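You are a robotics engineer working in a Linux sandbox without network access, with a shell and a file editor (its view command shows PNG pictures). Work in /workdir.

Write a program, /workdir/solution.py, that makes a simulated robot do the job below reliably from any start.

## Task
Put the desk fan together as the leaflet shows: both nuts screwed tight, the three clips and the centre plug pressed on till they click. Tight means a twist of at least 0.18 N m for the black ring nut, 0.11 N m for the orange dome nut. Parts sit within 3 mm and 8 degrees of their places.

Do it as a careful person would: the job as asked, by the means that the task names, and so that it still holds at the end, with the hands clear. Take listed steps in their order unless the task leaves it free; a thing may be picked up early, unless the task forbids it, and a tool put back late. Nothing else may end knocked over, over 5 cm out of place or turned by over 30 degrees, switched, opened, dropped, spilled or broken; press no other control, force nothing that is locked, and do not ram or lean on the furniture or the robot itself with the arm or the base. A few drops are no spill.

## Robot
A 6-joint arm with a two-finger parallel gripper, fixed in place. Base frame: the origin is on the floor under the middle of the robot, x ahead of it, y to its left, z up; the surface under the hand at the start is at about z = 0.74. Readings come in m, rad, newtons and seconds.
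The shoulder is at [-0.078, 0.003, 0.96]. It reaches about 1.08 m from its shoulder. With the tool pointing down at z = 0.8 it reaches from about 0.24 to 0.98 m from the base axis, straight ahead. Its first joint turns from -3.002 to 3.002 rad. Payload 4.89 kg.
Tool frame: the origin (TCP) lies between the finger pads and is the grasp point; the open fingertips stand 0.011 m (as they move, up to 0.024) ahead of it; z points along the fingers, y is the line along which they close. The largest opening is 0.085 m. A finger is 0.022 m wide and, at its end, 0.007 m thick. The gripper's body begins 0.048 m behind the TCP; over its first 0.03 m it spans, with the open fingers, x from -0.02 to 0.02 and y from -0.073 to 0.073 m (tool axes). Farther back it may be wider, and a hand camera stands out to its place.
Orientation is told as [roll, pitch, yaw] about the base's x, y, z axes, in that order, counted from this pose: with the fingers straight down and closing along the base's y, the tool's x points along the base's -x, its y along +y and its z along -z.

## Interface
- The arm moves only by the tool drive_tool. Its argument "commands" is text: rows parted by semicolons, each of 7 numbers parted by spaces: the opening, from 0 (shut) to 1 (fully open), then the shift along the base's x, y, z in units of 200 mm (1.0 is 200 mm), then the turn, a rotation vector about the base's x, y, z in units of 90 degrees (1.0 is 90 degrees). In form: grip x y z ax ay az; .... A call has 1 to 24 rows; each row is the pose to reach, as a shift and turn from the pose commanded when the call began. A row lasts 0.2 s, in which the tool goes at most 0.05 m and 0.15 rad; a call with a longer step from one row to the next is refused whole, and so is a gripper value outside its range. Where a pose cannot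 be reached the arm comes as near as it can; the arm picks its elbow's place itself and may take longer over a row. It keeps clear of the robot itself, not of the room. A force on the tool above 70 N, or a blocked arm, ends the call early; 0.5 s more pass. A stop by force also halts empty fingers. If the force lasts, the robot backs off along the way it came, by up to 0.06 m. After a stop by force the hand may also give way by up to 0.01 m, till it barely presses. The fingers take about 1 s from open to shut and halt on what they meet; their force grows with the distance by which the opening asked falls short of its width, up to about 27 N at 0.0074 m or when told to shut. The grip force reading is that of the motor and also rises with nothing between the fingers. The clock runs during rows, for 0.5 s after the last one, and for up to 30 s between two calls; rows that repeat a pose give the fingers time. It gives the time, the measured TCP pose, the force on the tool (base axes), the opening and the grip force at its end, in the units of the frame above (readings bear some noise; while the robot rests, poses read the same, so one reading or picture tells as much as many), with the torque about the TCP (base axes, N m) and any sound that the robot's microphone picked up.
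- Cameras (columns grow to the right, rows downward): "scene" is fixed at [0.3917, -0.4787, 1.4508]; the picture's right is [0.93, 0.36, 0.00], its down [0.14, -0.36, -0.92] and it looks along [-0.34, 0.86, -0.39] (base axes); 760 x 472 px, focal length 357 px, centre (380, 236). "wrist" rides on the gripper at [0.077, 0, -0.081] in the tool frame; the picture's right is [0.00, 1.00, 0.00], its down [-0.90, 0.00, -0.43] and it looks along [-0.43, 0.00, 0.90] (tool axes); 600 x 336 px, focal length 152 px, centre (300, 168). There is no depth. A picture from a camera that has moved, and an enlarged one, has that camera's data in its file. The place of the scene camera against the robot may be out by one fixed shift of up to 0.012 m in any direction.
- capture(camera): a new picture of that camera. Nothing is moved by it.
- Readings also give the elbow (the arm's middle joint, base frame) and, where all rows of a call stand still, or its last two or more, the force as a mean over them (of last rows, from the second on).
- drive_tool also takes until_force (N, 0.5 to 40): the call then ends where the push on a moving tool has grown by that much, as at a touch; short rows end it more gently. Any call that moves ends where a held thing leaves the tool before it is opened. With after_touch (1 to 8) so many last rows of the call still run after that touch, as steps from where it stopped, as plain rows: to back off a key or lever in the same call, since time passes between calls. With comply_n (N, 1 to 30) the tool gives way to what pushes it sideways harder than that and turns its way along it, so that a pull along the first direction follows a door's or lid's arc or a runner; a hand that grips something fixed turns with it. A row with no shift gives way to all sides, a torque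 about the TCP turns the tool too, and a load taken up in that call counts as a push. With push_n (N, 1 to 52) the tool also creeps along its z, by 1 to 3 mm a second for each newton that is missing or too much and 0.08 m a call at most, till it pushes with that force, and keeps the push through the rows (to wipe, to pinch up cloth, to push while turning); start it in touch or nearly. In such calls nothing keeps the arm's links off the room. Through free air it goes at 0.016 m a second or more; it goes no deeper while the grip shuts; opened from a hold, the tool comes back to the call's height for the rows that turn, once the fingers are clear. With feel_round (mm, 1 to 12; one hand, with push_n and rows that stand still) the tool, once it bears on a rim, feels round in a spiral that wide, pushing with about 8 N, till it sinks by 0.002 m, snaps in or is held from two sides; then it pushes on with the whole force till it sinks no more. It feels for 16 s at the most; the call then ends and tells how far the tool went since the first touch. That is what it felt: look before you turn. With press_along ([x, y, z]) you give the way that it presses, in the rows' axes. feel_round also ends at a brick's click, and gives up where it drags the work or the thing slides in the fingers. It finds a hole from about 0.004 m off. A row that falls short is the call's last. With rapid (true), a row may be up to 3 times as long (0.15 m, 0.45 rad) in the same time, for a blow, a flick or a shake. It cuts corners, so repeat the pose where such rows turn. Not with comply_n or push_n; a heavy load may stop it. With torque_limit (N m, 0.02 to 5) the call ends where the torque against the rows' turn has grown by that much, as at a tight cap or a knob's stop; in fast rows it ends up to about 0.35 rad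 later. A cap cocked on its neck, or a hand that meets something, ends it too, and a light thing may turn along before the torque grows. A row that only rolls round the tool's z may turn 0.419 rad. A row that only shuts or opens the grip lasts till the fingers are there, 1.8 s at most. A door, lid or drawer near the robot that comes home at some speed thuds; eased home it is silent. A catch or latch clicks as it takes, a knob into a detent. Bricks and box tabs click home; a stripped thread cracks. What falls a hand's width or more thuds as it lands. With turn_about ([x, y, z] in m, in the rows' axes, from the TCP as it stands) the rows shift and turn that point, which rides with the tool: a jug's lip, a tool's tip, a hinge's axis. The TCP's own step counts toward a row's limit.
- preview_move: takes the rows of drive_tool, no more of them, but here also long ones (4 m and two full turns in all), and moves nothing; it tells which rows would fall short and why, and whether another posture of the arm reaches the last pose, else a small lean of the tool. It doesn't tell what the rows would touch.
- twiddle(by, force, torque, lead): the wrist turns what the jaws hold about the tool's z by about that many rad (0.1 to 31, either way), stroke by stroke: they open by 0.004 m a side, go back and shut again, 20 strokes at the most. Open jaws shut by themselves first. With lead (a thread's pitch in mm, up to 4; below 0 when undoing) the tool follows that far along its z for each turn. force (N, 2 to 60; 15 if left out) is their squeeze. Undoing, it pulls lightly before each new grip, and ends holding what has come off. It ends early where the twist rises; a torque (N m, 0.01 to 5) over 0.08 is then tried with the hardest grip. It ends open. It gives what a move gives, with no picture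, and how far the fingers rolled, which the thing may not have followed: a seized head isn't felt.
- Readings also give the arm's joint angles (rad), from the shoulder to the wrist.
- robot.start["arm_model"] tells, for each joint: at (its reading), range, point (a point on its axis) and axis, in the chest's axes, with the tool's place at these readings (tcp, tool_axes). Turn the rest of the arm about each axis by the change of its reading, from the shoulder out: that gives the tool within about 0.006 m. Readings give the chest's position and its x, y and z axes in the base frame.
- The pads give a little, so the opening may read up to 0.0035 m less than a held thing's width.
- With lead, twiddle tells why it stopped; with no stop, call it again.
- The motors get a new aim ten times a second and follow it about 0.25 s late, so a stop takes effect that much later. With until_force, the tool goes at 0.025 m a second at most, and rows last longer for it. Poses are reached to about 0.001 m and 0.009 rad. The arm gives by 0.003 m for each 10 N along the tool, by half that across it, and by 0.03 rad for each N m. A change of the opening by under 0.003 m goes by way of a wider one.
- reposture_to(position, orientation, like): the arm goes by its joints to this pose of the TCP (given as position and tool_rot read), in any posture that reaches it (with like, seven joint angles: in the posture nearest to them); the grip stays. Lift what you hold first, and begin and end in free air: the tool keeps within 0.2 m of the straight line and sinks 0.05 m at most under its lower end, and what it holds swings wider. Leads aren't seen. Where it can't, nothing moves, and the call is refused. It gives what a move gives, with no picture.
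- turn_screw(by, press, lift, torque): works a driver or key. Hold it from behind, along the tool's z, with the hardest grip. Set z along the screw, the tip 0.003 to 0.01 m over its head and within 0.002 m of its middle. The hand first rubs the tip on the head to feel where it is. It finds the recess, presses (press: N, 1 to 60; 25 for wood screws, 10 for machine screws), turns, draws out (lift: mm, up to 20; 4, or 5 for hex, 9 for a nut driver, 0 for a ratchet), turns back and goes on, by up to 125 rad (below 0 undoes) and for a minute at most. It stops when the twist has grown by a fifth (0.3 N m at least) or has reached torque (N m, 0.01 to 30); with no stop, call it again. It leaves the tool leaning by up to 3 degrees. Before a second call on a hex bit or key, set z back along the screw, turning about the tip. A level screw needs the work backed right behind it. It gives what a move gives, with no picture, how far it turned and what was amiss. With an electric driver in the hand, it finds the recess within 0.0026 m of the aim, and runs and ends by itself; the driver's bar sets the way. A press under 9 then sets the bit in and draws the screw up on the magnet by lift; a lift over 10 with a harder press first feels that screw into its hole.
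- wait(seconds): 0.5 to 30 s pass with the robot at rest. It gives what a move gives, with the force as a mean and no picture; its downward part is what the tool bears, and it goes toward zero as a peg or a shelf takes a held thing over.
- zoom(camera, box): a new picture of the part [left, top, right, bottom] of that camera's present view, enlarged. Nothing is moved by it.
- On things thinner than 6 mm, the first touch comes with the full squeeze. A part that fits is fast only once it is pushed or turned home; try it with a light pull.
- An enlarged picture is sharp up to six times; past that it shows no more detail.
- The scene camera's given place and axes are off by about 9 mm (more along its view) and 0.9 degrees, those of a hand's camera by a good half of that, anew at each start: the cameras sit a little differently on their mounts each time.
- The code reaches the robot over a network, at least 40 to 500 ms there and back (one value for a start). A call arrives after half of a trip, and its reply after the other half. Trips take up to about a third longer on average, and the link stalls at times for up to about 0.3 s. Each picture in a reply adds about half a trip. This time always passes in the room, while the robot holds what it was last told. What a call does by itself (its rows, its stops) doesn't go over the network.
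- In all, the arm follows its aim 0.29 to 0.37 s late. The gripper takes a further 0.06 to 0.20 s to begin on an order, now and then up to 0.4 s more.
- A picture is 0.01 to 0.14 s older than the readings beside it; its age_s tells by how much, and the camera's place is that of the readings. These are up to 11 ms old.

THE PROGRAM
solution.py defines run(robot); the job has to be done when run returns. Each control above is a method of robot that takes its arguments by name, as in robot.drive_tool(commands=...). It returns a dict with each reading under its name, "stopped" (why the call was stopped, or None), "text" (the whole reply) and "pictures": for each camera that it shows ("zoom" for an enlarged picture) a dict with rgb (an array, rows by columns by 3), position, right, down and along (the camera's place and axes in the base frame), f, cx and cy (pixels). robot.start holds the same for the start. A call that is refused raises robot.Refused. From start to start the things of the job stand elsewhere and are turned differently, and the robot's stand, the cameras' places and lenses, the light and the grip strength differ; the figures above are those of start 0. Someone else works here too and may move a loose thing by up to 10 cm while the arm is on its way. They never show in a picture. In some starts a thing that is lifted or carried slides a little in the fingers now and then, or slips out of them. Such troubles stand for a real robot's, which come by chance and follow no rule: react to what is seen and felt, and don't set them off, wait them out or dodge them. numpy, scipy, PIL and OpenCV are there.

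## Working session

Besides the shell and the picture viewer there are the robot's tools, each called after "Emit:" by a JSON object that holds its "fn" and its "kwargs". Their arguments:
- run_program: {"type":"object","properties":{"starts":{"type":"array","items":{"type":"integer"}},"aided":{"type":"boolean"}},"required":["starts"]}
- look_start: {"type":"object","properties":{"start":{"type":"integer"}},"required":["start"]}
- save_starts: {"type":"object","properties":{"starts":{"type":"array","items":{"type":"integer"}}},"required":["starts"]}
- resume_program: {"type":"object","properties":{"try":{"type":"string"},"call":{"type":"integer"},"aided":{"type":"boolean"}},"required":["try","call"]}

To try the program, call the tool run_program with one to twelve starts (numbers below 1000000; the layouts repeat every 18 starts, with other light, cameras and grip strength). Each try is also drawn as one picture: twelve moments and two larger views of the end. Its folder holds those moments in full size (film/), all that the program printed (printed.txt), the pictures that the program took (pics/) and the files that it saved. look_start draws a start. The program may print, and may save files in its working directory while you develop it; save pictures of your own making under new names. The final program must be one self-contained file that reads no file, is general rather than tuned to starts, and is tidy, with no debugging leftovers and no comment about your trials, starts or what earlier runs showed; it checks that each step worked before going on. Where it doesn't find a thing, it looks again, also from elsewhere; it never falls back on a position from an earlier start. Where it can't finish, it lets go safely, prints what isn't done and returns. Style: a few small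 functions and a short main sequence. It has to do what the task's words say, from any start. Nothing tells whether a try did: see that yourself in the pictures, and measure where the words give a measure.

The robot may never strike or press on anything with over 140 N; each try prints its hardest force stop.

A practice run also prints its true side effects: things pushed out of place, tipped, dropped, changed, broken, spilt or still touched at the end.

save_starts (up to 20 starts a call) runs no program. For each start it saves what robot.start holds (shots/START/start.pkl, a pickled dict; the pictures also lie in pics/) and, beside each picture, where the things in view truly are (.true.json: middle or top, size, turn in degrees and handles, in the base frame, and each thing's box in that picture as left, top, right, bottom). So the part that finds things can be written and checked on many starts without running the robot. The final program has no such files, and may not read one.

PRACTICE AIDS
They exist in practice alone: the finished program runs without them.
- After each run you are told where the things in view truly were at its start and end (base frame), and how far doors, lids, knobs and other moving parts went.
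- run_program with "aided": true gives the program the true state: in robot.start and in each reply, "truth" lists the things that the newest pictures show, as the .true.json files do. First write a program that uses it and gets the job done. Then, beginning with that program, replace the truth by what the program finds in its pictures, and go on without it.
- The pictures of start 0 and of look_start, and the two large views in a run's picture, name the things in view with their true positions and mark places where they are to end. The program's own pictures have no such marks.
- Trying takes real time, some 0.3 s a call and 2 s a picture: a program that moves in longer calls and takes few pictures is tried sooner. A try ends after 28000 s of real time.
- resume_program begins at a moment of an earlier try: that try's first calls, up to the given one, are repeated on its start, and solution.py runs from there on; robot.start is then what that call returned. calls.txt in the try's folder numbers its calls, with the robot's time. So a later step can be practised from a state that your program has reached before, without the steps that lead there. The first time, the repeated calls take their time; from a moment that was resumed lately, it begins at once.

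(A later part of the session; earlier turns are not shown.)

```bash
cd /workdir && cat dev/p4_job.py
```

```text
# ---------------------------------------------------------------- getting about and looking


def carried(arm):
    """The balls that outline the hand and what it holds."""
    balls = gripper_balls(max(arm.width, 0.085 * arm.opening))
    return np.r_[balls, outline_balls(arm.held, arm.grip)] if arm.held else balls


def travel(arm, bench, goal):
    """Goes to the goal, as low as clears all that may be in the way."""
    fan = Block(upright(bench.board.p + bench.top() * Z), outer=0.11 if bench.built else 0.05)
    blocks = bench.body() + bench.backdrop()[:1] + [fan, box(bench.board, (-2, 2), (-2, 2), BOARD + 0.048)]
    lowest = min(arm.pose.p[2], goal.p[2], bench.board.p[2] + 0.25)
    for level in np.arange(lowest, bench.board.p[2] + 0.3, 0.01):
        ends = [drawn_in(end.shifted(max(level - end.p[2], 0) * Z)) for end in (arm.pose, goal)]
        route = path(ends[:1] + ends, 0.02)
        if min(room(blocks, route, carried(arm)), arm_room(blocks, route)) > 0.008:
            break
    arm.move(*ends, goal, step=0.03 if arm.held else 0.045)


def viewpoint(arm, bench, point, distance, other=None):
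    """Brings the open hand to where its camera sees a point well, from another side than the other view did."""
    blocks, here, options = bench.fixed() + bench.floor(), coordinates(arm.pose), []
    covering = [block for block in bench.fixed() if gap([block], point) > 0.02]
    for yaw in rad(np.arange(0, 360, 20)):
        for lean in [0 * Z] + [tilt * heading(way) for tilt in (0.3, 0.6) for way in rad(np.arange(0, 360, 45))]:
            tool = drawn_in(hand(point, yaw, lean) @ upright(-distance * Z))
            cost = np.linalg.norm(lean) + 0.15 * abs(coordinates(tool)[5] - here[5])
            if other:
                cost += 4 * crowding(between(unit(tool.at(CAMERA.p) - point), unit(other.camera.p - point)), 0.7)
            if abs(posture(tool)[1]) < 2.8:
                options.append((cost + 20 * np.linalg.norm(tool.local(point) - distance * Z), tool))

    def penalty(tool):
        nearest = min(room(blocks, [tool], gripper_balls(0.085)), arm_room(blocks, [tool]))
        return 5 * crowding(nearest, 0.015) + 0.5 * hidden(covering, tool.at(CAMERA.p), point + 0.012 * SIDES).sum()

    arm.set_opening(0.085)
    travel(arm, bench, cheapest(options, penalty))


def look_at(arm, name, point, margin=0.012):
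    return arm.look(point, 2.4 * SHAPES[name].radius + margin)


def sight_motor(arm, centre, reach):
    """Where a wide picture shows the motor's face, each place with the direction of the fan's foot."""
    view, grid = arm.look(), grid_about(centre, reach)
    ways = rad(np.arange(0, 360, 2))
    for spot in find_spots(view, "motor", grid, view.shows(grid))[0][:3]:
        rays = spot.p - 0.01 * Z + np.arange(0.052, 0.11, 0.003)[:, None, None] * heading(ways)
        teal = (view.sample(view.map("teal", 0.6), view.project(rays)) * view.shows(rays)).mean(0)
        yield upright(spot.p, ways[sum(np.roll(teal, k) for k in range(-6, 7)).argmax()])


def find_fan(arm):
    """Looks over the table for the motor; returns its rough pose."""
    ahead = bearing(arm.pose.p - SHOULDER)
    for side in (0, 0.6, -0.6, 1.2, -1.2):
        position = SHOULDER + 0.45 * heading(ahead + side) + 0.16 * Z
        arm.move(hand(position, azimuth(position)))
        for sighting in list(sight_motor(arm, np.r_[position[:2], TABLE_TOP - TABLE], 0.6)):
            facing = azimuth(sighting.p)
            arm.move(drawn_in(hand(sighting.p + 0.24 * Z + 0.06 * heading(facing), facing)))
            for guess in sight_motor(arm, sighting.p, 0.2):
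                found = fit([arm.look(guess.p, 0.2)], SHAPES["motor"], [guess], spread_of(10, (1, 1, 5)), 0.008)
                if found.score > 0.4:
                    return upright(found.pose.p, found.pose.yaw)
    raise Failure("the fan's body was not found")


# For each picture of the motor: the hand's turn, its lean to the side, and the motor's place in the tool frame.
CALIBRATION = [(0, 0, (0, 0, 0.3)), (-1.5, -0.6, (0, 0, 0.1)), (-1.5, 0.6, (0.1, 0, 0.06)), (0, 0.6, (0.05, -0.13, 0.1)),
               (0, -0.6, (0.05, 0.13, 0.1)), (1.5, -0.6, (0, 0, 0.1)), (1.5, 0, (0, 0, 0.1))]


def calibrate(arm, motor):
    """Sees the motor from all sides, to learn both its pose and how the camera sits on the hand."""
    views, facing = [], azimuth(motor.p)
    for turn, lean, offset in CALIBRATION:
        tool = hand(motor.p, facing + turn, lean * heading(facing)) @ upright(-np.array(offset))
        travel(arm, Bench(motor), drawn_in(tool))
        views.append(arm.look(motor.p, 0.14))
    poses = [fit([view], SHAPES["motor"], [motor], spread_of(8, (1, 1, 3)), 0.008).pose for view in views]
    change, scale = np.zeros(12), np.r_[[0.01] * 3, [0.02] * 3, [0.02] * 3, 0.003, 0.003, 0.1]

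    def apply(change):
        for view in views:
            view.remount(change[:6])
        return motor.turned(rot(change[9:]), motor.p).shifted(change[6:9])

    def errors(change):
        pose = apply(change)
        return np.concatenate([misses(e, pose) * e.strength for e in edges if e] + [change / scale])

    for _ in range(4):
        edges = [find_edges(view, SHAPES[name], pose, 0) for view, pose in zip(views, poses) for name in ("motor", "boss")]
        change = least_squares(errors, change, loss="cauchy", f_scale=0.7, x_scale=scale).x
        poses = [apply(change)] * len(views)
    if np.median([score(view, SHAPES["boss"], poses[0]) for view in views]) < 0.4:
        raise Failure("the camera could not be set up on the motor")
    arm.mount = change[:6]
    return upright(poses[0].p, poses[0].yaw)


# Places over the board and turns of the hand from which the bench is looked over; the second set peers under the fan.
SURVEYS = [[(-0.03, 0.29, 0), (-0.06, 0, 0), (0.15, -0.08, 90), (-0.03, -0.29, 0)],
           [(0.08, -0.42, 90), (-0.13, -0.22, 0), (-0.13, 0.22, 0), (0.08, 0.42, -90), (0.12, 0.1, -90), (0, -0.15, 90)]]


def survey(arm, bench, stations):
    """Takes wide pictures from high over the board and notes what they show."""
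    views = []
    arm.set_opening(0.085)
    for x, y, turn in stations:
        travel(arm, bench, drawn_in(hand(bench.board.at(np.array([x, y, 0.2])), bench.board.yaw + rad(turn))))
        views.append(arm.look())
        bench.update(views[-1])
    return views


def attitudes(name, point):
    """Guesses for a part that lies on the surface at a point: upright, overturned, tipped or on its side."""
    shape = SHAPES[name]
    if shape.symmetry:
        turns = [rot(yaw * Z) @ rot(flip * X) for flip in (0, np.pi)
                 for yaw in np.arange(0, 2 * np.pi / shape.symmetry, 0.3 if flip else 0.2)]
    else:
        turns = [rot(rad(tilt) * heading(way)) for tilt, count in ((0, 1), (28, 6), (90, 8), (160, 4))
                 for way in np.arange(count) * 2 * np.pi / count]
    poses = [Pose(point - turn @ shape.middle, turn) for turn in turns]
    return [pose.shifted((point[2] - outline_balls(name, pose)[:, 2].min()) * Z) for pose in poses]


def identify(views, name, point):
    """The best fit of a part that lies, in whatever way, on the surface near a point."""
    shape, spread = SHAPES[name], spread_of(10, 15)
    reach = min(0.004 + 0.2 * shape.radius, 0.014)
    best = fit(views, shape, attitudes(name, point), spread, reach).pose
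    best = fit(views, shape, [best.shifted(0.7 * reach * way) for way in (0 * Z, Z, -Z, *SIDES)], spread, reach).pose
    again = [pose.shifted(best.at(shape.middle) - pose.at(shape.middle)) for pose in attitudes(name, point)]
    if shape.symmetry:
        again += [best @ upright(0 * Z, turn) for turn in np.arange(0.2, 2 * np.pi / shape.symmetry, 0.2)]
    return fit(views, shape, [best] + again, spread, reach / 2)


def stand_off(name):
    """From how far a part is looked at."""
    return 0.075 + 0.45 * SHAPES[name].radius


def seen_on_bench(arm, bench, name):
    """Goes to the likeliest spots of a part; yields the ground there if a near picture bears the spot out."""
    tried = []
    for _ in range(6):
        spots = [s.p for s in bench.spots[name] if all(np.linalg.norm(s.p - p) > 0.015 for p in tried)]
        if not spots or len(tried) > 1:
            return
        viewpoint(arm, bench, spots[0], stand_off(name))
        bench.update(arm.look())
        near = [s.p for s in bench.spots[name] if np.linalg.norm(s.p - spots[0]) < 0.012 + 0.4 * SHAPES[name].radius]
        if near:
            tried.append(near[0])
            yield bench.ground(near[0])
            bench.update(arm.look())


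def seen_on_fan(arm, bench, name):
    """Looks down on the fan; yields the places where a part may have come to lie on it, or its own place."""
    shape, home = SHAPES[name], bench.places(name)[0].p
    viewpoint(arm, bench, bench.fan.p + bench.top() * Z, 0.09)
    view, deck = arm.look(), bench.deck(grid_about(bench.fan.p, 0.15 + shape.radius))
    grid = deck + shape.middle
    spots = bench.distinct(name, find_spots(view, name, grid, view.shows(grid))[0], [])
    points = [spot.p - shape.middle for spot in spots if spot.p[2] > bench.fan.p[2] and spot.strength > 0.5][:2]
    for point in points + [home + 0.003 * Z]:
        viewpoint(arm, bench, point + shape.middle, stand_off(name))
        yield point


def sightings(arm, bench, name, astray):
    """Yields places where a part may lie, searching more and more widely; the fan comes first if it went astray there."""
    if astray:
        yield from seen_on_fan(arm, bench, name)
    yield from seen_on_bench(arm, bench, name)
    for stations in 2 * SURVEYS:
        survey(arm, bench, stations)
        yield from seen_on_bench(arm, bench, name)
        if stations is SURVEYS[0]:
            yield from seen_on_fan(arm, bench, name)


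def locate(arm, bench, name, astray=False):
    """Finds a part; returns its pose and two close pictures of it."""
    shape = SHAPES[name]
    for point in sightings(arm, bench, name, astray):
        views = [look_at(arm, name, point + shape.middle, 0.03)]
        viewpoint(arm, bench, point + shape.middle, stand_off(name), views[0])
        views.append(look_at(arm, name, point + shape.middle, 0.03))
        found = identify(views, name, point)
        if found.score > 0.42:
            bench.expect(name, found.pose.at(shape.middle))
            return levelled(name, found.pose), views
    raise Failure(f"the {name} was not found")


def levelled(name, pose):
    """A small part that seems to lean just a little stands upright."""
    if SHAPES[name].symmetry or between(pose.axis, Z) > rad(5):
        return pose
    return pose.turned(swing(pose.axis, Z), pose.at(SHAPES[name].middle))


# ---------------------------------------------------------------- taking and setting down

# How far the hand may lean with its camera up and with its camera down, and how far the fingertips reach past a waist.
CAMERA_UP, CAMERA_DOWN, BITE = rad(62), rad(28), 4 * MM


def skew(grip):
    """How far a held part's top leans toward the camera."""
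    return np.arctan2(grip.axis[0], -grip.axis[2])


def fit_to_mount(name, angle):
    return abs(angle) < (0.2 if name == "clip" else 0.45)


def rim_grasps(part):
    """Grasps on the back guard's rim, between its tabs."""
    tip = fingertip(0)
    for way in rad([45, 75, 165, 195, 285, 315]):
        for side in (1, -1):
            place = part @ upright(0.0839 * heading(way) + PARTS["back guard"].waist * Z, way + side * np.pi / 2)
            for lean in (0, 0.2, -0.2):
                yield 3 * abs(lean), place @ Pose(0 * Z, rot(lean * Y) @ DOWN) @ upright((BITE - tip) * Z)


def waist_grasps(name, part):
    """Grasps across a round part. One that leans far from its axis means setting it down and taking it anew."""
    spec, level = PARTS[name], unit(np.cross(Z, part.axis + 1e-6 * X))
    part = Pose(part.at(spec.waist * Z), np.array([np.cross(level, part.axis), level, part.axis]).T)
    for lean in rad([0, 8, -8, 16, -16, 24, -24, 35, 48, 60, 70, 78, 90, -90, 105, -105, 120, 135, 152, 165, 180]):
        direct = fit_to_mount(name, lean)
        cost = 2 * abs(lean) if direct else 2.5 + 4 * max(lean - CAMERA_UP - 0.3, 0) + 6 * (lean < -CAMERA_DOWN)
        liked = 3 if name == "clip" or not direct else 0
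        for roll in rad(np.arange(0, 360, 10)):
            place = part @ Pose(0 * Z, rot(roll * Z) @ rot(lean * Y) @ DOWN)
            slant, uneven = between(-place.axis, Z), abs(place.R[2, 1])
            if slant < CAMERA_UP + 0.05 and uneven < 0.4:
                for aside in (liked, 6.5, -3.5, -6.5):
                    for bite, extra in ((BITE, 0), (1.5 * MM, 0.7)):
                        yield (cost + slant ** 2 + uneven + extra + 0.15 * abs(aside - liked),
                               place @ upright([aside * MM, 0, bite - fingertip(spec.width)]))


def before(grasp):
    """Where the hand waits before a grasp."""
    return grasp @ upright(-(0.028 + 0.06 * between(-grasp.axis, Z) ** 2) * Z)


def plan_grasp(bench, name, part, failed):
    """The best grasp that has room and is unlike those that failed, with the opening to go in with."""
    blocks, width = bench.fixed() + bench.loose(name, part.p), PARTS[name].width
    grasps = rim_grasps(part) if name == "back guard" else waist_grasps(name, part)
    options = [(cost + 0.15 * abs(posture(tool)[1]) + extra, (tool, width + play)) for cost, tool in grasps
               if reachable(tool) for play, extra in ((0.012, 0), (0.007, 0.3))]

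    def penalty(option):
        tool, balls = option[0], np.r_[gripper_balls(option[1]), gripper_balls(width)[:16]]
        way_in = [drawn_in(before(tool).shifted(rise * Z)) for rise in (0, 0.04, 0.08)]
        likeness = [np.linalg.norm(rotvec(tool.R @ old.R.T)) for old in failed if np.linalg.norm(old.p - tool.p) < 0.03]
        return (6 * crowding(room(blocks, [tool], balls), 0.009) + 3 * crowding(room(bench.floor(), [tool], balls), 0.003)
                + 6 * crowding(room(blocks, way_in, balls), 0.006) + sum(3 * crowding(angle, 0.8) for angle in likeness)
                + 6 * crowding(arm_room(blocks + bench.floor(), [tool] + way_in), 0.02))

    return cheapest(options, penalty)


def check_grip(arm, fresh=False):
    """Measures how the part sits in the fingers now; tells whether it is still there.

    One picture tells little of a small part's distance, so it counts as unmoved unless the picture says otherwise.
    """
    name, shape = arm.held, SHAPES[arm.held]
    if abs(arm.width - PARTS[name].width) > min(0.005, 0.7 * PARTS[name].width):
        return False
    view = look_at(arm, name, (arm.pose @ arm.grip).at(shape.middle), 0.022)
    guess, axes = view.tool @ arm.grip, view.tool.R
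    if name != "back guard":
        guess = guess.shifted(-arm.grip.at(PARTS[name].waist * Z)[1] * axes[:, 1])
    slides = [guess.shifted(axes @ [x, 0, z] * MM) for x in (0, -5, 5) for z in (0, -5, 5)]
    if shape.symmetry:
        slides += [guess.turned(rot(turn * Z), view.tool.p) for turn in (-0.1, 0.1)]
        found = fit([view], shape, slides, spread_of(8, 8), 0.006)
    else:
        slides += [guess.turned(rot(turn * axes[:, 1]), guess.at(shape.middle)) for turn in (-0.4, 0.4)]
        found = fit([view], shape, slides, spread_of((5, 0.2, 5), (1, 10, 1), axes), 0.003)
        steady = fit([view], shape, [guess], spread_of((0.3 if fresh else 0.03, 0.2, 0.01), (0.5, 0.15, 1), axes), 0.001)
        found = steady if steady.score > 0.8 * found.score else found
    if found.score > 0.3:
        arm.grip = view.tool.inverse() @ found.pose
    return found.score > 0.3


def let_go(arm):
    """Opens a little and draws back."""
    name, arm.held = arm.held, None
    arm.fingers(PARTS[name].width + 0.012)
    arm.move(drawn_in((arm.pose @ upright(-0.026 * Z)).shifted(0.012 * Z)), step=0.015)


def pick(arm, bench, name, part, views, failed):
    """Takes a part that was found in these pictures; tells whether it is in the fingers."""
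    shape, waist = SHAPES[name], PARTS[name].waist * Z
    grasp, opening = plan_grasp(bench, name, part, failed)
    arm.set_opening(opening)
    travel(arm, bench, drawn_in(before(grasp)))
    found = fit(views + [look_at(arm, name, part.at(shape.middle))], shape, [part], spread_of(2, 3), 0.002)
    if found.score < 0.25:
        return False
    grasp = grasp.shifted(found.pose.at(waist) - part.at(waist))
    if not arm.probe(grasp, 3, 3 * MM):
        arm.settle(grasp, fingertip(opening) * Z[None], 1.1 * MM)
    arm.held, arm.grip = name, arm.pose.inverse() @ levelled(name, found.pose)
    if np.linalg.norm(arm.pose.p - grasp.p) < 0.003:
        arm.fingers(0)
        arm.grip = arm.pose.inverse() @ levelled(name, found.pose)
        if check_grip(arm, fresh=True):
            bench.forget(name, part.at(shape.middle))
            arm.move(drawn_in(before(grasp.shifted(0.004 * Z))), step=0.01)
            return True
    failed.append(grasp)
    arm.held = None
    arm.fingers(opening)
    arm.move(drawn_in(before(grasp)), step=0.015)
    return False


def free_spots(arm, bench):
    """Places on the board or table for the held part, with costs; the way there should lead over no guard."""
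    radius, blocks = SHAPES[arm.held].radius, bench.fixed() + bench.loose(None, arm.pose.p)
    grid = bench.ground(bench.board.at(np.array([(x, y, 0) for x in np.arange(-0.215, 0.15, 0.03)
                                                 for y in np.arange(-0.39, 0.4, 0.03)])))
    cost = 2 * np.linalg.norm(grid - arm.pose.p, axis=1) + 4 * crowding(gap(blocks, grid + 0.013 * Z), radius + 0.05)
    cost += 8 * crowding(np.abs(bench.board.local(grid)[:, 0] + 0.125), radius + 0.03)
    cost += 20 * crowding(bench.from_axis(grid), radius + 0.19)
    cost += 30 * np.maximum(np.abs(np.linalg.norm((grid - SHOULDER)[:, :2], axis=1) - 0.62) - 0.16, 0)
    for spot in bench.spots["back guard"][:bench.wanted("back guard")]:
        cost += np.linalg.norm((np.linspace(arm.pose.p, grid, 12) - spot.p)[..., :2], axis=2).min(0) < 0.1
    return [(cost[index], grid[index]) for index in np.argsort(cost)[:25]]


def set_down(arm, bench):
    """Puts the held part on a free spot, as near upright as the hand can turn it; tells whether it got there."""
    name, angle = arm.held, skew(arm.grip)
    lean = np.clip(angle - 0.2 * (angle > 0.8), -CAMERA_DOWN, CAMERA_UP) if angle > -0.9 else 0
    blocks, load = bench.fixed() + bench.loose(None, arm.pose.p), outline_balls(name, arm.grip)[:, :3]
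    options, here = [], coordinates(arm.pose)[5]
    for cost, spot in free_spots(arm, bench):
        for turn in rad(np.arange(-150, 151, 15)):
            tool = Pose(0 * Z, rot((azimuth(spot) + turn) * Z) @ rot(lean * Y) @ DOWN)
            tool = tool.shifted(spot - np.r_[tool.at(load).mean(0)[:2], tool.at(load)[:, 2].min()])
            if reachable(tool):
                sideways = min(abs(angle), 1) * abs(abs(turn) - np.pi / 2)
                options.append((cost + 0.05 * abs(coordinates(tool)[5] - here) + sideways, tool))

    def penalty(tool):
        tools = [tool, tool @ upright(-0.03 * Z)]
        return (5 * crowding(room(blocks, tools, gripper_balls(arm.width + 0.012)), 0.03)
                + 5 * crowding(arm_room(blocks + bench.floor(), tools), 0.04))

    goal = cheapest(options, penalty)
    travel(arm, bench, goal.shifted(0.015 * Z))
    arrived = check_grip(arm)
    if arm.width > MM:
        arm.move(goal.shifted(0.015 * Z), step=0.01) if arm.stopped else None
        arm.probe(goal.shifted(-0.012 * Z), 2.5)
        bench.expect(name, (arm.pose @ arm.grip).at(SHAPES[name].middle))
    let_go(arm)
    return arrived


# ---------------------------------------------------------------- putting the parts on


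def measure(arm, name, guess, spread, rises=(0,)):
    """Fits a part on the fan in a new picture."""
    view = look_at(arm, name, guess.at(SHAPES[name].middle), 0.02)
    return fit([view], SHAPES[name], [guess.shifted(rise * MM * Z) for rise in rises], spread, 0.004)


def line_up(arm, bench, name):
    """Measures where the fan stands now, on the thing that the next part is lined up on."""
    guide, other = PARTS[name].guide, None
    for _ in range(3):
        viewpoint(arm, bench, bench.fan.p + bench.top() * Z, 0.07, other)
        view = look_at(arm, guide, bench.fan.p + SHAPES[guide].middle + PARTS[guide].seat * Z, 0.02)
        known = dict(bench.built)[guide]
        turns = np.arange(0, 1.25, 0.2) if guide == "rotor" else [0]
        found = fit([view], SHAPES[guide], [known @ upright(0 * Z, turn) for turn in turns],
                    spread_of((3, 3, 0.1), (0.1, 0.1, 3)), 0.004)
        if found.score > 0.4:
            turn = wrap(found.pose.yaw - bench.fan.yaw - np.pi, 2 * np.pi / 3) if "guard" in guide else 0
            bench.fan = upright(np.r_[found.pose.p[:2], bench.fan.p[2]], bench.fan.yaw + turn)
            return
        other = view
    raise Failure(f"the {guide} is not where it should be")


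def best_place(arm, bench):
    """Of the ways that the held part may be turned on the fan, the one that suits the hand."""
    options = []
    for place in bench.places(arm.held):
        tool = place @ arm.grip.inverse()
        cost = 9 * (not reachable(tool)) + 0.1 * abs(posture(tool)[1])
        if arm.held == "clip":  # The pads stand out on one side of it, which must face away from the guard.
            cost += 3 * between(-np.sign(arm.grip.p[0]) * tool.R[:, 0], unit((place.p - bench.fan.p) * [1, 1, 0]))
        options.append((cost, place))
    blocks, balls = bench.body() + bench.backdrop(), gripper_balls(arm.width + 0.012)
    return cheapest(options, lambda place: crowding(room(blocks, [place @ arm.grip.inverse()], balls), 0.012))


def insert(arm, bench):
    """Carries the held part to the fan and slips it on; tells whether it went on. A clip must also click."""
    name, clicks = arm.held, arm.clicks
    part, home = PARTS[name], best_place(arm, bench)
    points = 0.06 * SIDES * ("guard" in name)

    def tool_at(height):
        return home.shifted((height - part.seat) * Z) @ arm.grip.inverse()

    travel(arm, bench, tool_at(bench.top() + 0.012))
    for force in (4, 7, 10):
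        if not check_grip(arm) or not fit_to_mount(name, skew(arm.grip)):
            return False
        arm.move(tool_at(part.entry + 0.003), step=0.015)
        arm.settle(tool_at(part.entry + 0.003), arm.grip.at(points), 0.5 * MM)
        arm.probe(tool_at(part.seat - 0.002), force, (2 if part.entry - part.rest > 0.01 else 1) * MM)
        if arm.clicks == clicks and not check_grip(arm):
            return False
        is_on = bench.fan.local((arm.pose @ arm.grip).p)[2] < part.rest + 1.2 * MM
        if is_on and name in CLICKING and arm.clicks == clicks:
            arm.probe(tool_at(part.seat - 0.006), 22, MM)
        if arm.clicks > clicks or is_on and name != "clip":
            return True
        arm.move(tool_at(part.entry + 0.008), step=0.01)
    return False


def take_hold(arm, bench, name, height, roll):
    """Sets the open fingers about a nut on its thread, the last joint at roll; returns the nut's height, if it is there."""
    part = PARTS[name]
    found = measure(arm, name, upright(bench.fan.p + height * Z), spread_of((1, 1, 3), 1), (0, -2))
    if found.score < 0.35 or bench.from_axis(found.pose.p) > 0.005:
        return None
    tool = hand(found.pose.p + (part.waist - BITE + fingertip(part.width)) * Z, azimuth(found.pose.p) - roll)
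    arm.roll(roll - posture(arm.pose)[1])
    if np.linalg.norm(tool.p - arm.pose.p) > 0.004:
        arm.move(tool, step=0.01)
    arm.settle(tool, np.array([0.02 * Z, -0.02 * Z]), 0.8 * MM)
    return (found.pose.p - bench.fan.p)[2]


def screw(arm, bench, name):
    """Runs a nut down its thread in long strokes, then tightens it; tells whether the twist was reached."""
    part, (pitch, twist) = PARTS[name], THREADS[name]
    height, over = part.rest, bench.fan.p + (bench.top() + 0.03) * Z
    arm.set_opening(part.width + 0.009)
    if bench.from_axis(arm.pose.p) > 0.02:
        travel(arm, bench, hand(over, azimuth(over)))
    arm.move(hand(np.r_[over[:2], arm.pose.p[2]], coordinates(arm.pose)[5]))
    for _ in range(16):
        if (height := take_hold(arm, bench, name, height, -2.7)) is None:
            return False
        arm.fingers(part.width - 0.0045)
        arm.roll(5.4, 0.86 * pitch + 0.4 * MM, torque_limit=0.07)
        is_down = arm.stopped and height < part.seat + 0.003
        if arm.stopped and not is_down:  # It binds too early: back to the thread's start.
            arm.roll(-2.7 - posture(arm.pose)[1], -0.5 * pitch)
        arm.fingers(part.width + 0.009)
        if is_down:
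            break
    else:
        return False
    for _ in range(4):
        if take_hold(arm, bench, name, part.seat, np.clip(posture(arm.pose)[1], -1.5, 0.5)) is None:
            return False
        arm.note(arm.robot.twiddle(by=6.3, force=15, torque=twist, lead=pitch / MM))
        if "rose to the torque" in arm.text:
            return True
    return False


def press(arm, bench, name, home):
    """Pushes a clip or the plug home with the shut fingers."""
    outward = 0.003 * unit((home.p - bench.fan.p) * [1, 1, 0]) * (name == "clip")
    top = home.p + outward + (SHAPES[name].height + fingertip(0)) * Z
    tool = hand(top, bearing(outward) + np.pi if name == "clip" else azimuth(top))
    tool = tool if reachable(tool) else tool @ upright(0 * Z, np.pi)
    arm.set_opening(0)
    travel(arm, bench, tool.shifted(0.016 * Z))
    arm.fingers(0)
    arm.probe(tool.shifted(-0.01 * Z), 25, MM)
    arm.move(tool.shifted(0.016 * Z))


def confirm(arm, bench, name):
    """Looks, from up to three sides, whether a part is home; if so it counts as built."""
    shape, home, view = SHAPES[name], bench.places(name)[0], None
    turns = np.arange(0, 1.25, 0.2) if name == "rotor" else [0]
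    guesses = [home @ upright(rise * MM * Z, turn) for rise in (0, 4) for turn in turns]
    spread = spread_of((3, 3, 5), 6) if shape.symmetry else spread_of((0.7, 0.7, 4), 1)
    views = []
    for _ in range(3):
        viewpoint(arm, bench, home.at(shape.height * Z), 0.055, views[-1] if views else None)
        views.append(look_at(arm, name, home.at(shape.middle), 0.025))
        found = fit(views[-2:], shape, guesses, spread, 0.005)
        aside, above, turn = bench.offset(name, found.pose)
        if found.score > 0.4 and aside < 0.004 and abs(above) < 0.002 and turn < 0.1:
            bench.built.append((name, upright(np.r_[found.pose.p[:2], home.p[2]], found.pose.yaw)))
            return True
    return False


def put_on(arm, bench, name, astray, failed):
    """Finds a part and brings it to its place on the fan, unless it lies there; tells whether it is on."""
    part, views = locate(arm, bench, name, astray)
    aside, above, turn = bench.offset(name, part)
    if aside < 0.004 and abs(above) < PARTS[name].rest - PARTS[name].seat + 0.0015 and turn < 0.15:
        bench.forget(name, part.p)
        return True
    if not pick(arm, bench, name, part, views, failed):
        return False
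    if fit_to_mount(name, skew(arm.grip)) and insert(arm, bench):
        let_go(arm)
        return True
    if arm.width > MM:
        set_down(arm, bench)
    arm.held = None
    return False


def mount(arm, bench, name):
    """One step of the leaflet, tried till it has worked."""
    failed, clicks = [], arm.clicks
    for attempt in range(12):
        astray = attempt > 0 and bench.from_axis(arm.pose.p) < 0.14 + SHAPES[name].radius
        if bench.built and attempt % 3 == 0 and not astray:
            line_up(arm, bench, name)
        if not put_on(arm, bench, name, astray, failed):
            continue
        if name in THREADS and not screw(arm, bench, name):
            continue
        if name in CLICKING and arm.clicks <= clicks:
            press(arm, bench, name, bench.places(name)[0])
        if confirm(arm, bench, name):
            return
    raise Failure(f"the {name} did not go on")


def in_the_way(bench):
    """The small parts that the guards would come to cover, or that lie in the back guard."""
    basket = [spot.p for spot in bench.spots["back guard"][:1]]
    return [(name, spot.p) for name in ("ring nut", "dome nut", "clip", "plug") for spot in bench.spots[name][:bench.wanted(name)]
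            if spot.strength > 1 and (bench.from_axis(spot.p) < 0.118 + SHAPES[name].radius
                                      or any(np.linalg.norm((spot.p - p)[:2]) < 0.075 for p in basket))]


def clear_around_fan(arm, bench):
    """Moves the parts aside that are in the way."""
    failed = []
    for _ in range(8):
        if not in_the_way(bench):
            return
        name, point = in_the_way(bench)[0]
        bench.expect(name, point)
        if pick(arm, bench, name, *locate(arm, bench, name), failed) and not set_down(arm, bench):
            survey(arm, bench, SURVEYS[0])


def set_up(arm):
    """Finds the fan, the board and the loose parts."""
    bench = Bench(calibrate(arm, find_fan(arm)))
    views = survey(arm, bench, SURVEYS[0])
    bench.board = fit(views, SHAPES["board"], [bench.fan], spread_of((2, 2, 0.01), (0.01, 0.01, 2)), 0.015).pose
    return bench


STEPS = ["back guard", "ring nut", "rotor", "dome nut", "front guard", "clip", "clip", "clip", "plug"]


def run(robot):
    arm, bench = Arm(robot), None
    try:
        bench = set_up(arm)
        clear_around_fan(arm, bench)
        for name in STEPS:
            mount(arm, bench, name)
        if arm.clicks < 4:
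            for name, pose in bench.built[-4:]:
                press(arm, bench, name, pose)
        print("The fan is put together.")
    except (Failure, robot.Refused) as trouble:
        print(f"Stopped: {trouble}. Not done: {', '.join(STEPS[len(bench.built) if bench else 0:])}.")
        if arm.held:
            set_down(arm, bench)
    arm.move(drawn_in(arm.pose.shifted(0.06 * Z)))
```

```bash
cd /workdir && cat dev/z_debug.py dev/an.py dev/lg.py dev/mk.sh; ls; df -h . | tail -1
```

```text
# ---------------------------------------------------------------- debugging (dev only)
import pickle, time, functools, traceback
np.set_printoptions(precision=1, suppress=True, linewidth=200)
DBG = dict(n=0, arm=None, log=open('log.txt', 'w', buffering=1), depth=0, t=0)
def show(pose): return f'p{(pose.p*1e3).round(1)} tilt{np.degrees(rotvec(swing(Z,pose.axis)))[:2].round(1)} yaw{np.degrees(pose.yaw):.1f}'
def showt(tool): c=coordinates(tool); return f'p{(c[:3]*1e3).round(1)} lean{np.degrees(c[3:5]).round(0)} yaw{np.degrees(c[5]):.0f}'
def log(*a): print(f"{DBG['t']:5.0f}", ' '*DBG['depth'], *a, file=DBG['log'])
def brief(x):
    if isinstance(x, Fit): return f'{x.score:.2f} {show(x.pose)}'
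    if isinstance(x, Pose): return show(x)
    if isinstance(x, (tuple, list)): return '(' + ', '.join(b for b in map(brief, x) if b) + ')'
    if isinstance(x, np.ndarray): return str((x*1e3).round(0)) if x.size < 7 else ''
    if isinstance(x, (str, bool, int, float, np.bool_)): return str(x)[:20]
    return ''
def traced(name):
    f = globals()[name]
    def g(*a, **k):
        log('>', name, *[b for b in map(brief, a) if b and b != '()'][:2]); DBG['depth'] += 1
        try: r = f(*a, **k)
        finally: DBG['depth'] -= 1
        if name == 'plan_grasp': log('<', name, showt(r[0]), r[1], 'skew %.0f' % np.degrees(skew(r[0].inverse() @ a[2])))
        elif name == 'check_grip': log('<', name, r, 'w', a[0].width, (a[0].grip.p*1e3), 'skew %.1f' % np.degrees(skew(a[0].grip)))
        elif brief(r): log('<', name, brief(r))
        return r
    globals()[name] = g
for _n in 'find_fan calibrate survey seen_on_fan locate put_on plan_grasp check_grip let_go pick set_down line_up insert screw press confirm mount clear_around_fan'.split():
    if _n in globals(): traced(_n)
_fit = fit
def fit(views, shape, guesses, spread, reach):
    t = time.process_time(); r = _fit(views, shape, guesses, spread, reach)
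    name = next(k for k, v in SHAPES.items() if v is shape)
    log('fit', name, [v.id for v in views], brief(r), np.array([score(v, shape, r.pose) for v in views])*100 if len(views) > 1 else '', '%.1fs' % (time.process_time()-t))
    with open('fits.pkl', 'ab') as f: pickle.dump((name, [v.id for v in views], [tuple(g) for g in guesses], spread, reach, r.score, tuple(r.pose)), f)
    return r
_look = Arm.look
def look(self, point=None, size=None):
    v = _look(self, point, size); DBG['n'] += 1; v.id = DBG['n']
    d = np.linalg.norm(v.tool.at(.03*Z) - self.pose.at(.03*Z))
    if d > .0003: log('moved', v.id, '%.1f' % (d*1e3))
    with open('views.pkl', 'ab') as f: pickle.dump((v.id, point is None, self.mount, 0, self.width, tuple(v.given), v.f), f)
    return v
Arm.look = look
_note = Arm.note
def note(self, reply):
    _note(self, reply); DBG['t'] = reply['t']; DBG['arm'] = self
    known = ('t:','position','tool_rot','wrist_force','torque:','gripper_width','grasp_force','joint','elbow','chest','mean force')
    extra = [l[:130] for l in self.text.split('\n') if l and not l.startswith(known)]
    if extra and reply['t'] > 0: log('!', showt(self.pose), 'w', self.width, ' / '.join(extra).replace('the force on the tool changed by as much as was asked; the commanded pose now lies on the row\'s line, as far alon', 'FORCE'))
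Arm.note = note
_update = Bench.update
def update(self, view):
    _update(self, view); DBG['bench'] = self
    log('spots', view.id, *[f"{n[:5]}:" + ','.join('%.1f(%d %d)' % (s.strength, *(s.p[:2]*1e3)) for s in self.spots[n][:self.wanted(n)+(n=='dome nut')]) for n in PARTS if self.wanted(n)])
Bench.update = update
_run = run
def run(robot):
    try: (globals().get('test') or _run)(robot)
    except Exception: log(traceback.format_exc()); print('CRASH', traceback.format_exc()[-600:])
    log('mount', DBG['arm'].mount*1e3)
#!/usr/bin/env python3
# an.py RUNPREFIX -> anomalies per run
import sys,re,glob,numpy as np
for d in sorted(sum((glob.glob(f'/workdir/runs/{a}*') for a in sys.argv[1:]),[])):
    out=[]; name=None; last=None; picks=0; t=0
    for l in open(d+'/log.txt'):
        w=l.split()
        if not w or not w[0].isdigit():
            if 'Error' in l: out.append(l.strip()[:100])
            continue
        t=int(w[0]); l=' '.join(w[1:])
        if l.startswith('> pick'): name=l[7:].split('(')[0].strip(); last=None; picks+=1
        m=re.match(r'< check_grip (\w+) w (\S+) \[(.*)\] skew (\S+)',l)
        if m:
            g=np.array([float(x) for x in m.group(3).split()]+[float(m.group(4))/3])
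            if m.group(1)=='False': out.append(f'{t} {name} LOST w{m.group(2)}')
            elif last is not None and np.linalg.norm(g-last)>2.5: out.append(f'{t} {name} slid {((g-last)*[1,1,1,3]).round().astype(int)}')
            last=g
        if re.match(r'< (pick|insert|screw|confirm|\w+) False',l) and 'check_grip' not in l: out.append(f'{t} {name} {l[2:]}')
        if re.match(r'> (set_down|press|survey|search)',l) and t>60: out.append(f'{t} {l[2:].split("(")[0].strip()}')
        if l.startswith('!'):
            x=re.sub(r'.* w \S+ ','',l,1) if False else l.split(' w ',1)[1].split(' ',1)[1]
            x=[p[:45] for p in x.split(' / ') if not re.search(r'force on the tool changed|torque grew|heard: snap$|fingers rolled|strokes:|rose to the torque',p)]
            if x: out.append(f'{t} !'+'/'.join(x))
    end=[l.strip() for l in open(d+'/printed.txt') if l.strip()]
    print(d.split('/')[-1],f'L{int(d.split("start")[-1])%18} t{t} picks {picks}:','; '.join(out)[:int(__import__("os").environ.get("W",900))],'=>',(end or [''])[-1][:70])
#!/usr/bin/env python3
# lg.py RUN [FROM TO] [f]  -> condensed log (f: with fits)
import sys,re,glob
a=sys.argv[1:]; F='f' in a; a=[x for x in a if x!='f']
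lo,hi=(int(a[1]),int(a[2])) if len(a)>2 else (0,1e9)
out=[]
for l in open(sorted(glob.glob(f'/workdir/runs/{a[0]}*'))[0]+'/log.txt'):
    w=l.split()
    if not w or not w[0].isdigit(): out.append(('x',l.rstrip()[:150])); continue
    t=int(w[0]); l=' '.join(w[1:])
    if not lo<=t<=hi or re.match(r'spots|[<>] (examine|survey|let_go|locate)|> (check_grip|plan_grasp|insert|confirm|line_up|pick)|< (pick|screw|confirm|insert) True',l): continue
    l=re.sub(r'stopped in row \d+: the force on the tool changed.*','FORCE',l); l=re.sub(r'stopped in row \d+: the torque grew.*','TORQUE',l); l=re.sub(r'stopped in row \d+: the held thing left.*','LEFT',l)
    l=re.sub(r'fingers rolled: ([-\d.]+).*rose to.*',r'TIGHT \1',l)
    l=re.sub(r' [\d.]+s$','',l).replace('[ ','[').replace('. ',' ').replace('.]',']').replace('check_grip ','grip ').replace('plan_grasp ','plan ').replace('0000000000001','').replace('True','T')
    if l.startswith('fit'):
        if not F: continue
        l=re.sub(r' \[[\d. ]+\]$','',l); key=re.match(r'fit[^\]]*\]',l).group(0)
        if out and out[-1][0]==key: out.pop()
        out.append((key,f'{t} {l[4:]}'))
    else:
        if not F: l=re.sub(r'p\[(\S+) (\S+) (\S+)\] lean\[.*?\] yaw\S+( w \S+)?',lambda m:'z'+m.group(3) if l[0]=='!' else m.group(0),l)
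        out.append(('',f'{t} {l[:120]}'))
print(('\n' if F else '; ').join(l for _,l in out).replace('; ','\n',0))
#!/bin/bash
# mk.sh -> clean; mk.sh z_debug.py [x1.py] -> with logging / a test
cd /workdir/dev; cat p1_vision.py p2_arm.py p3_bench.py p4_job.py "$@" > ../solution.py; python3 -m py_compile ../solution.py
__pycache__
dev
pics
runs
shots
solution.py
start0
/dev/vda        252G  2.0G   80G   3% /
```

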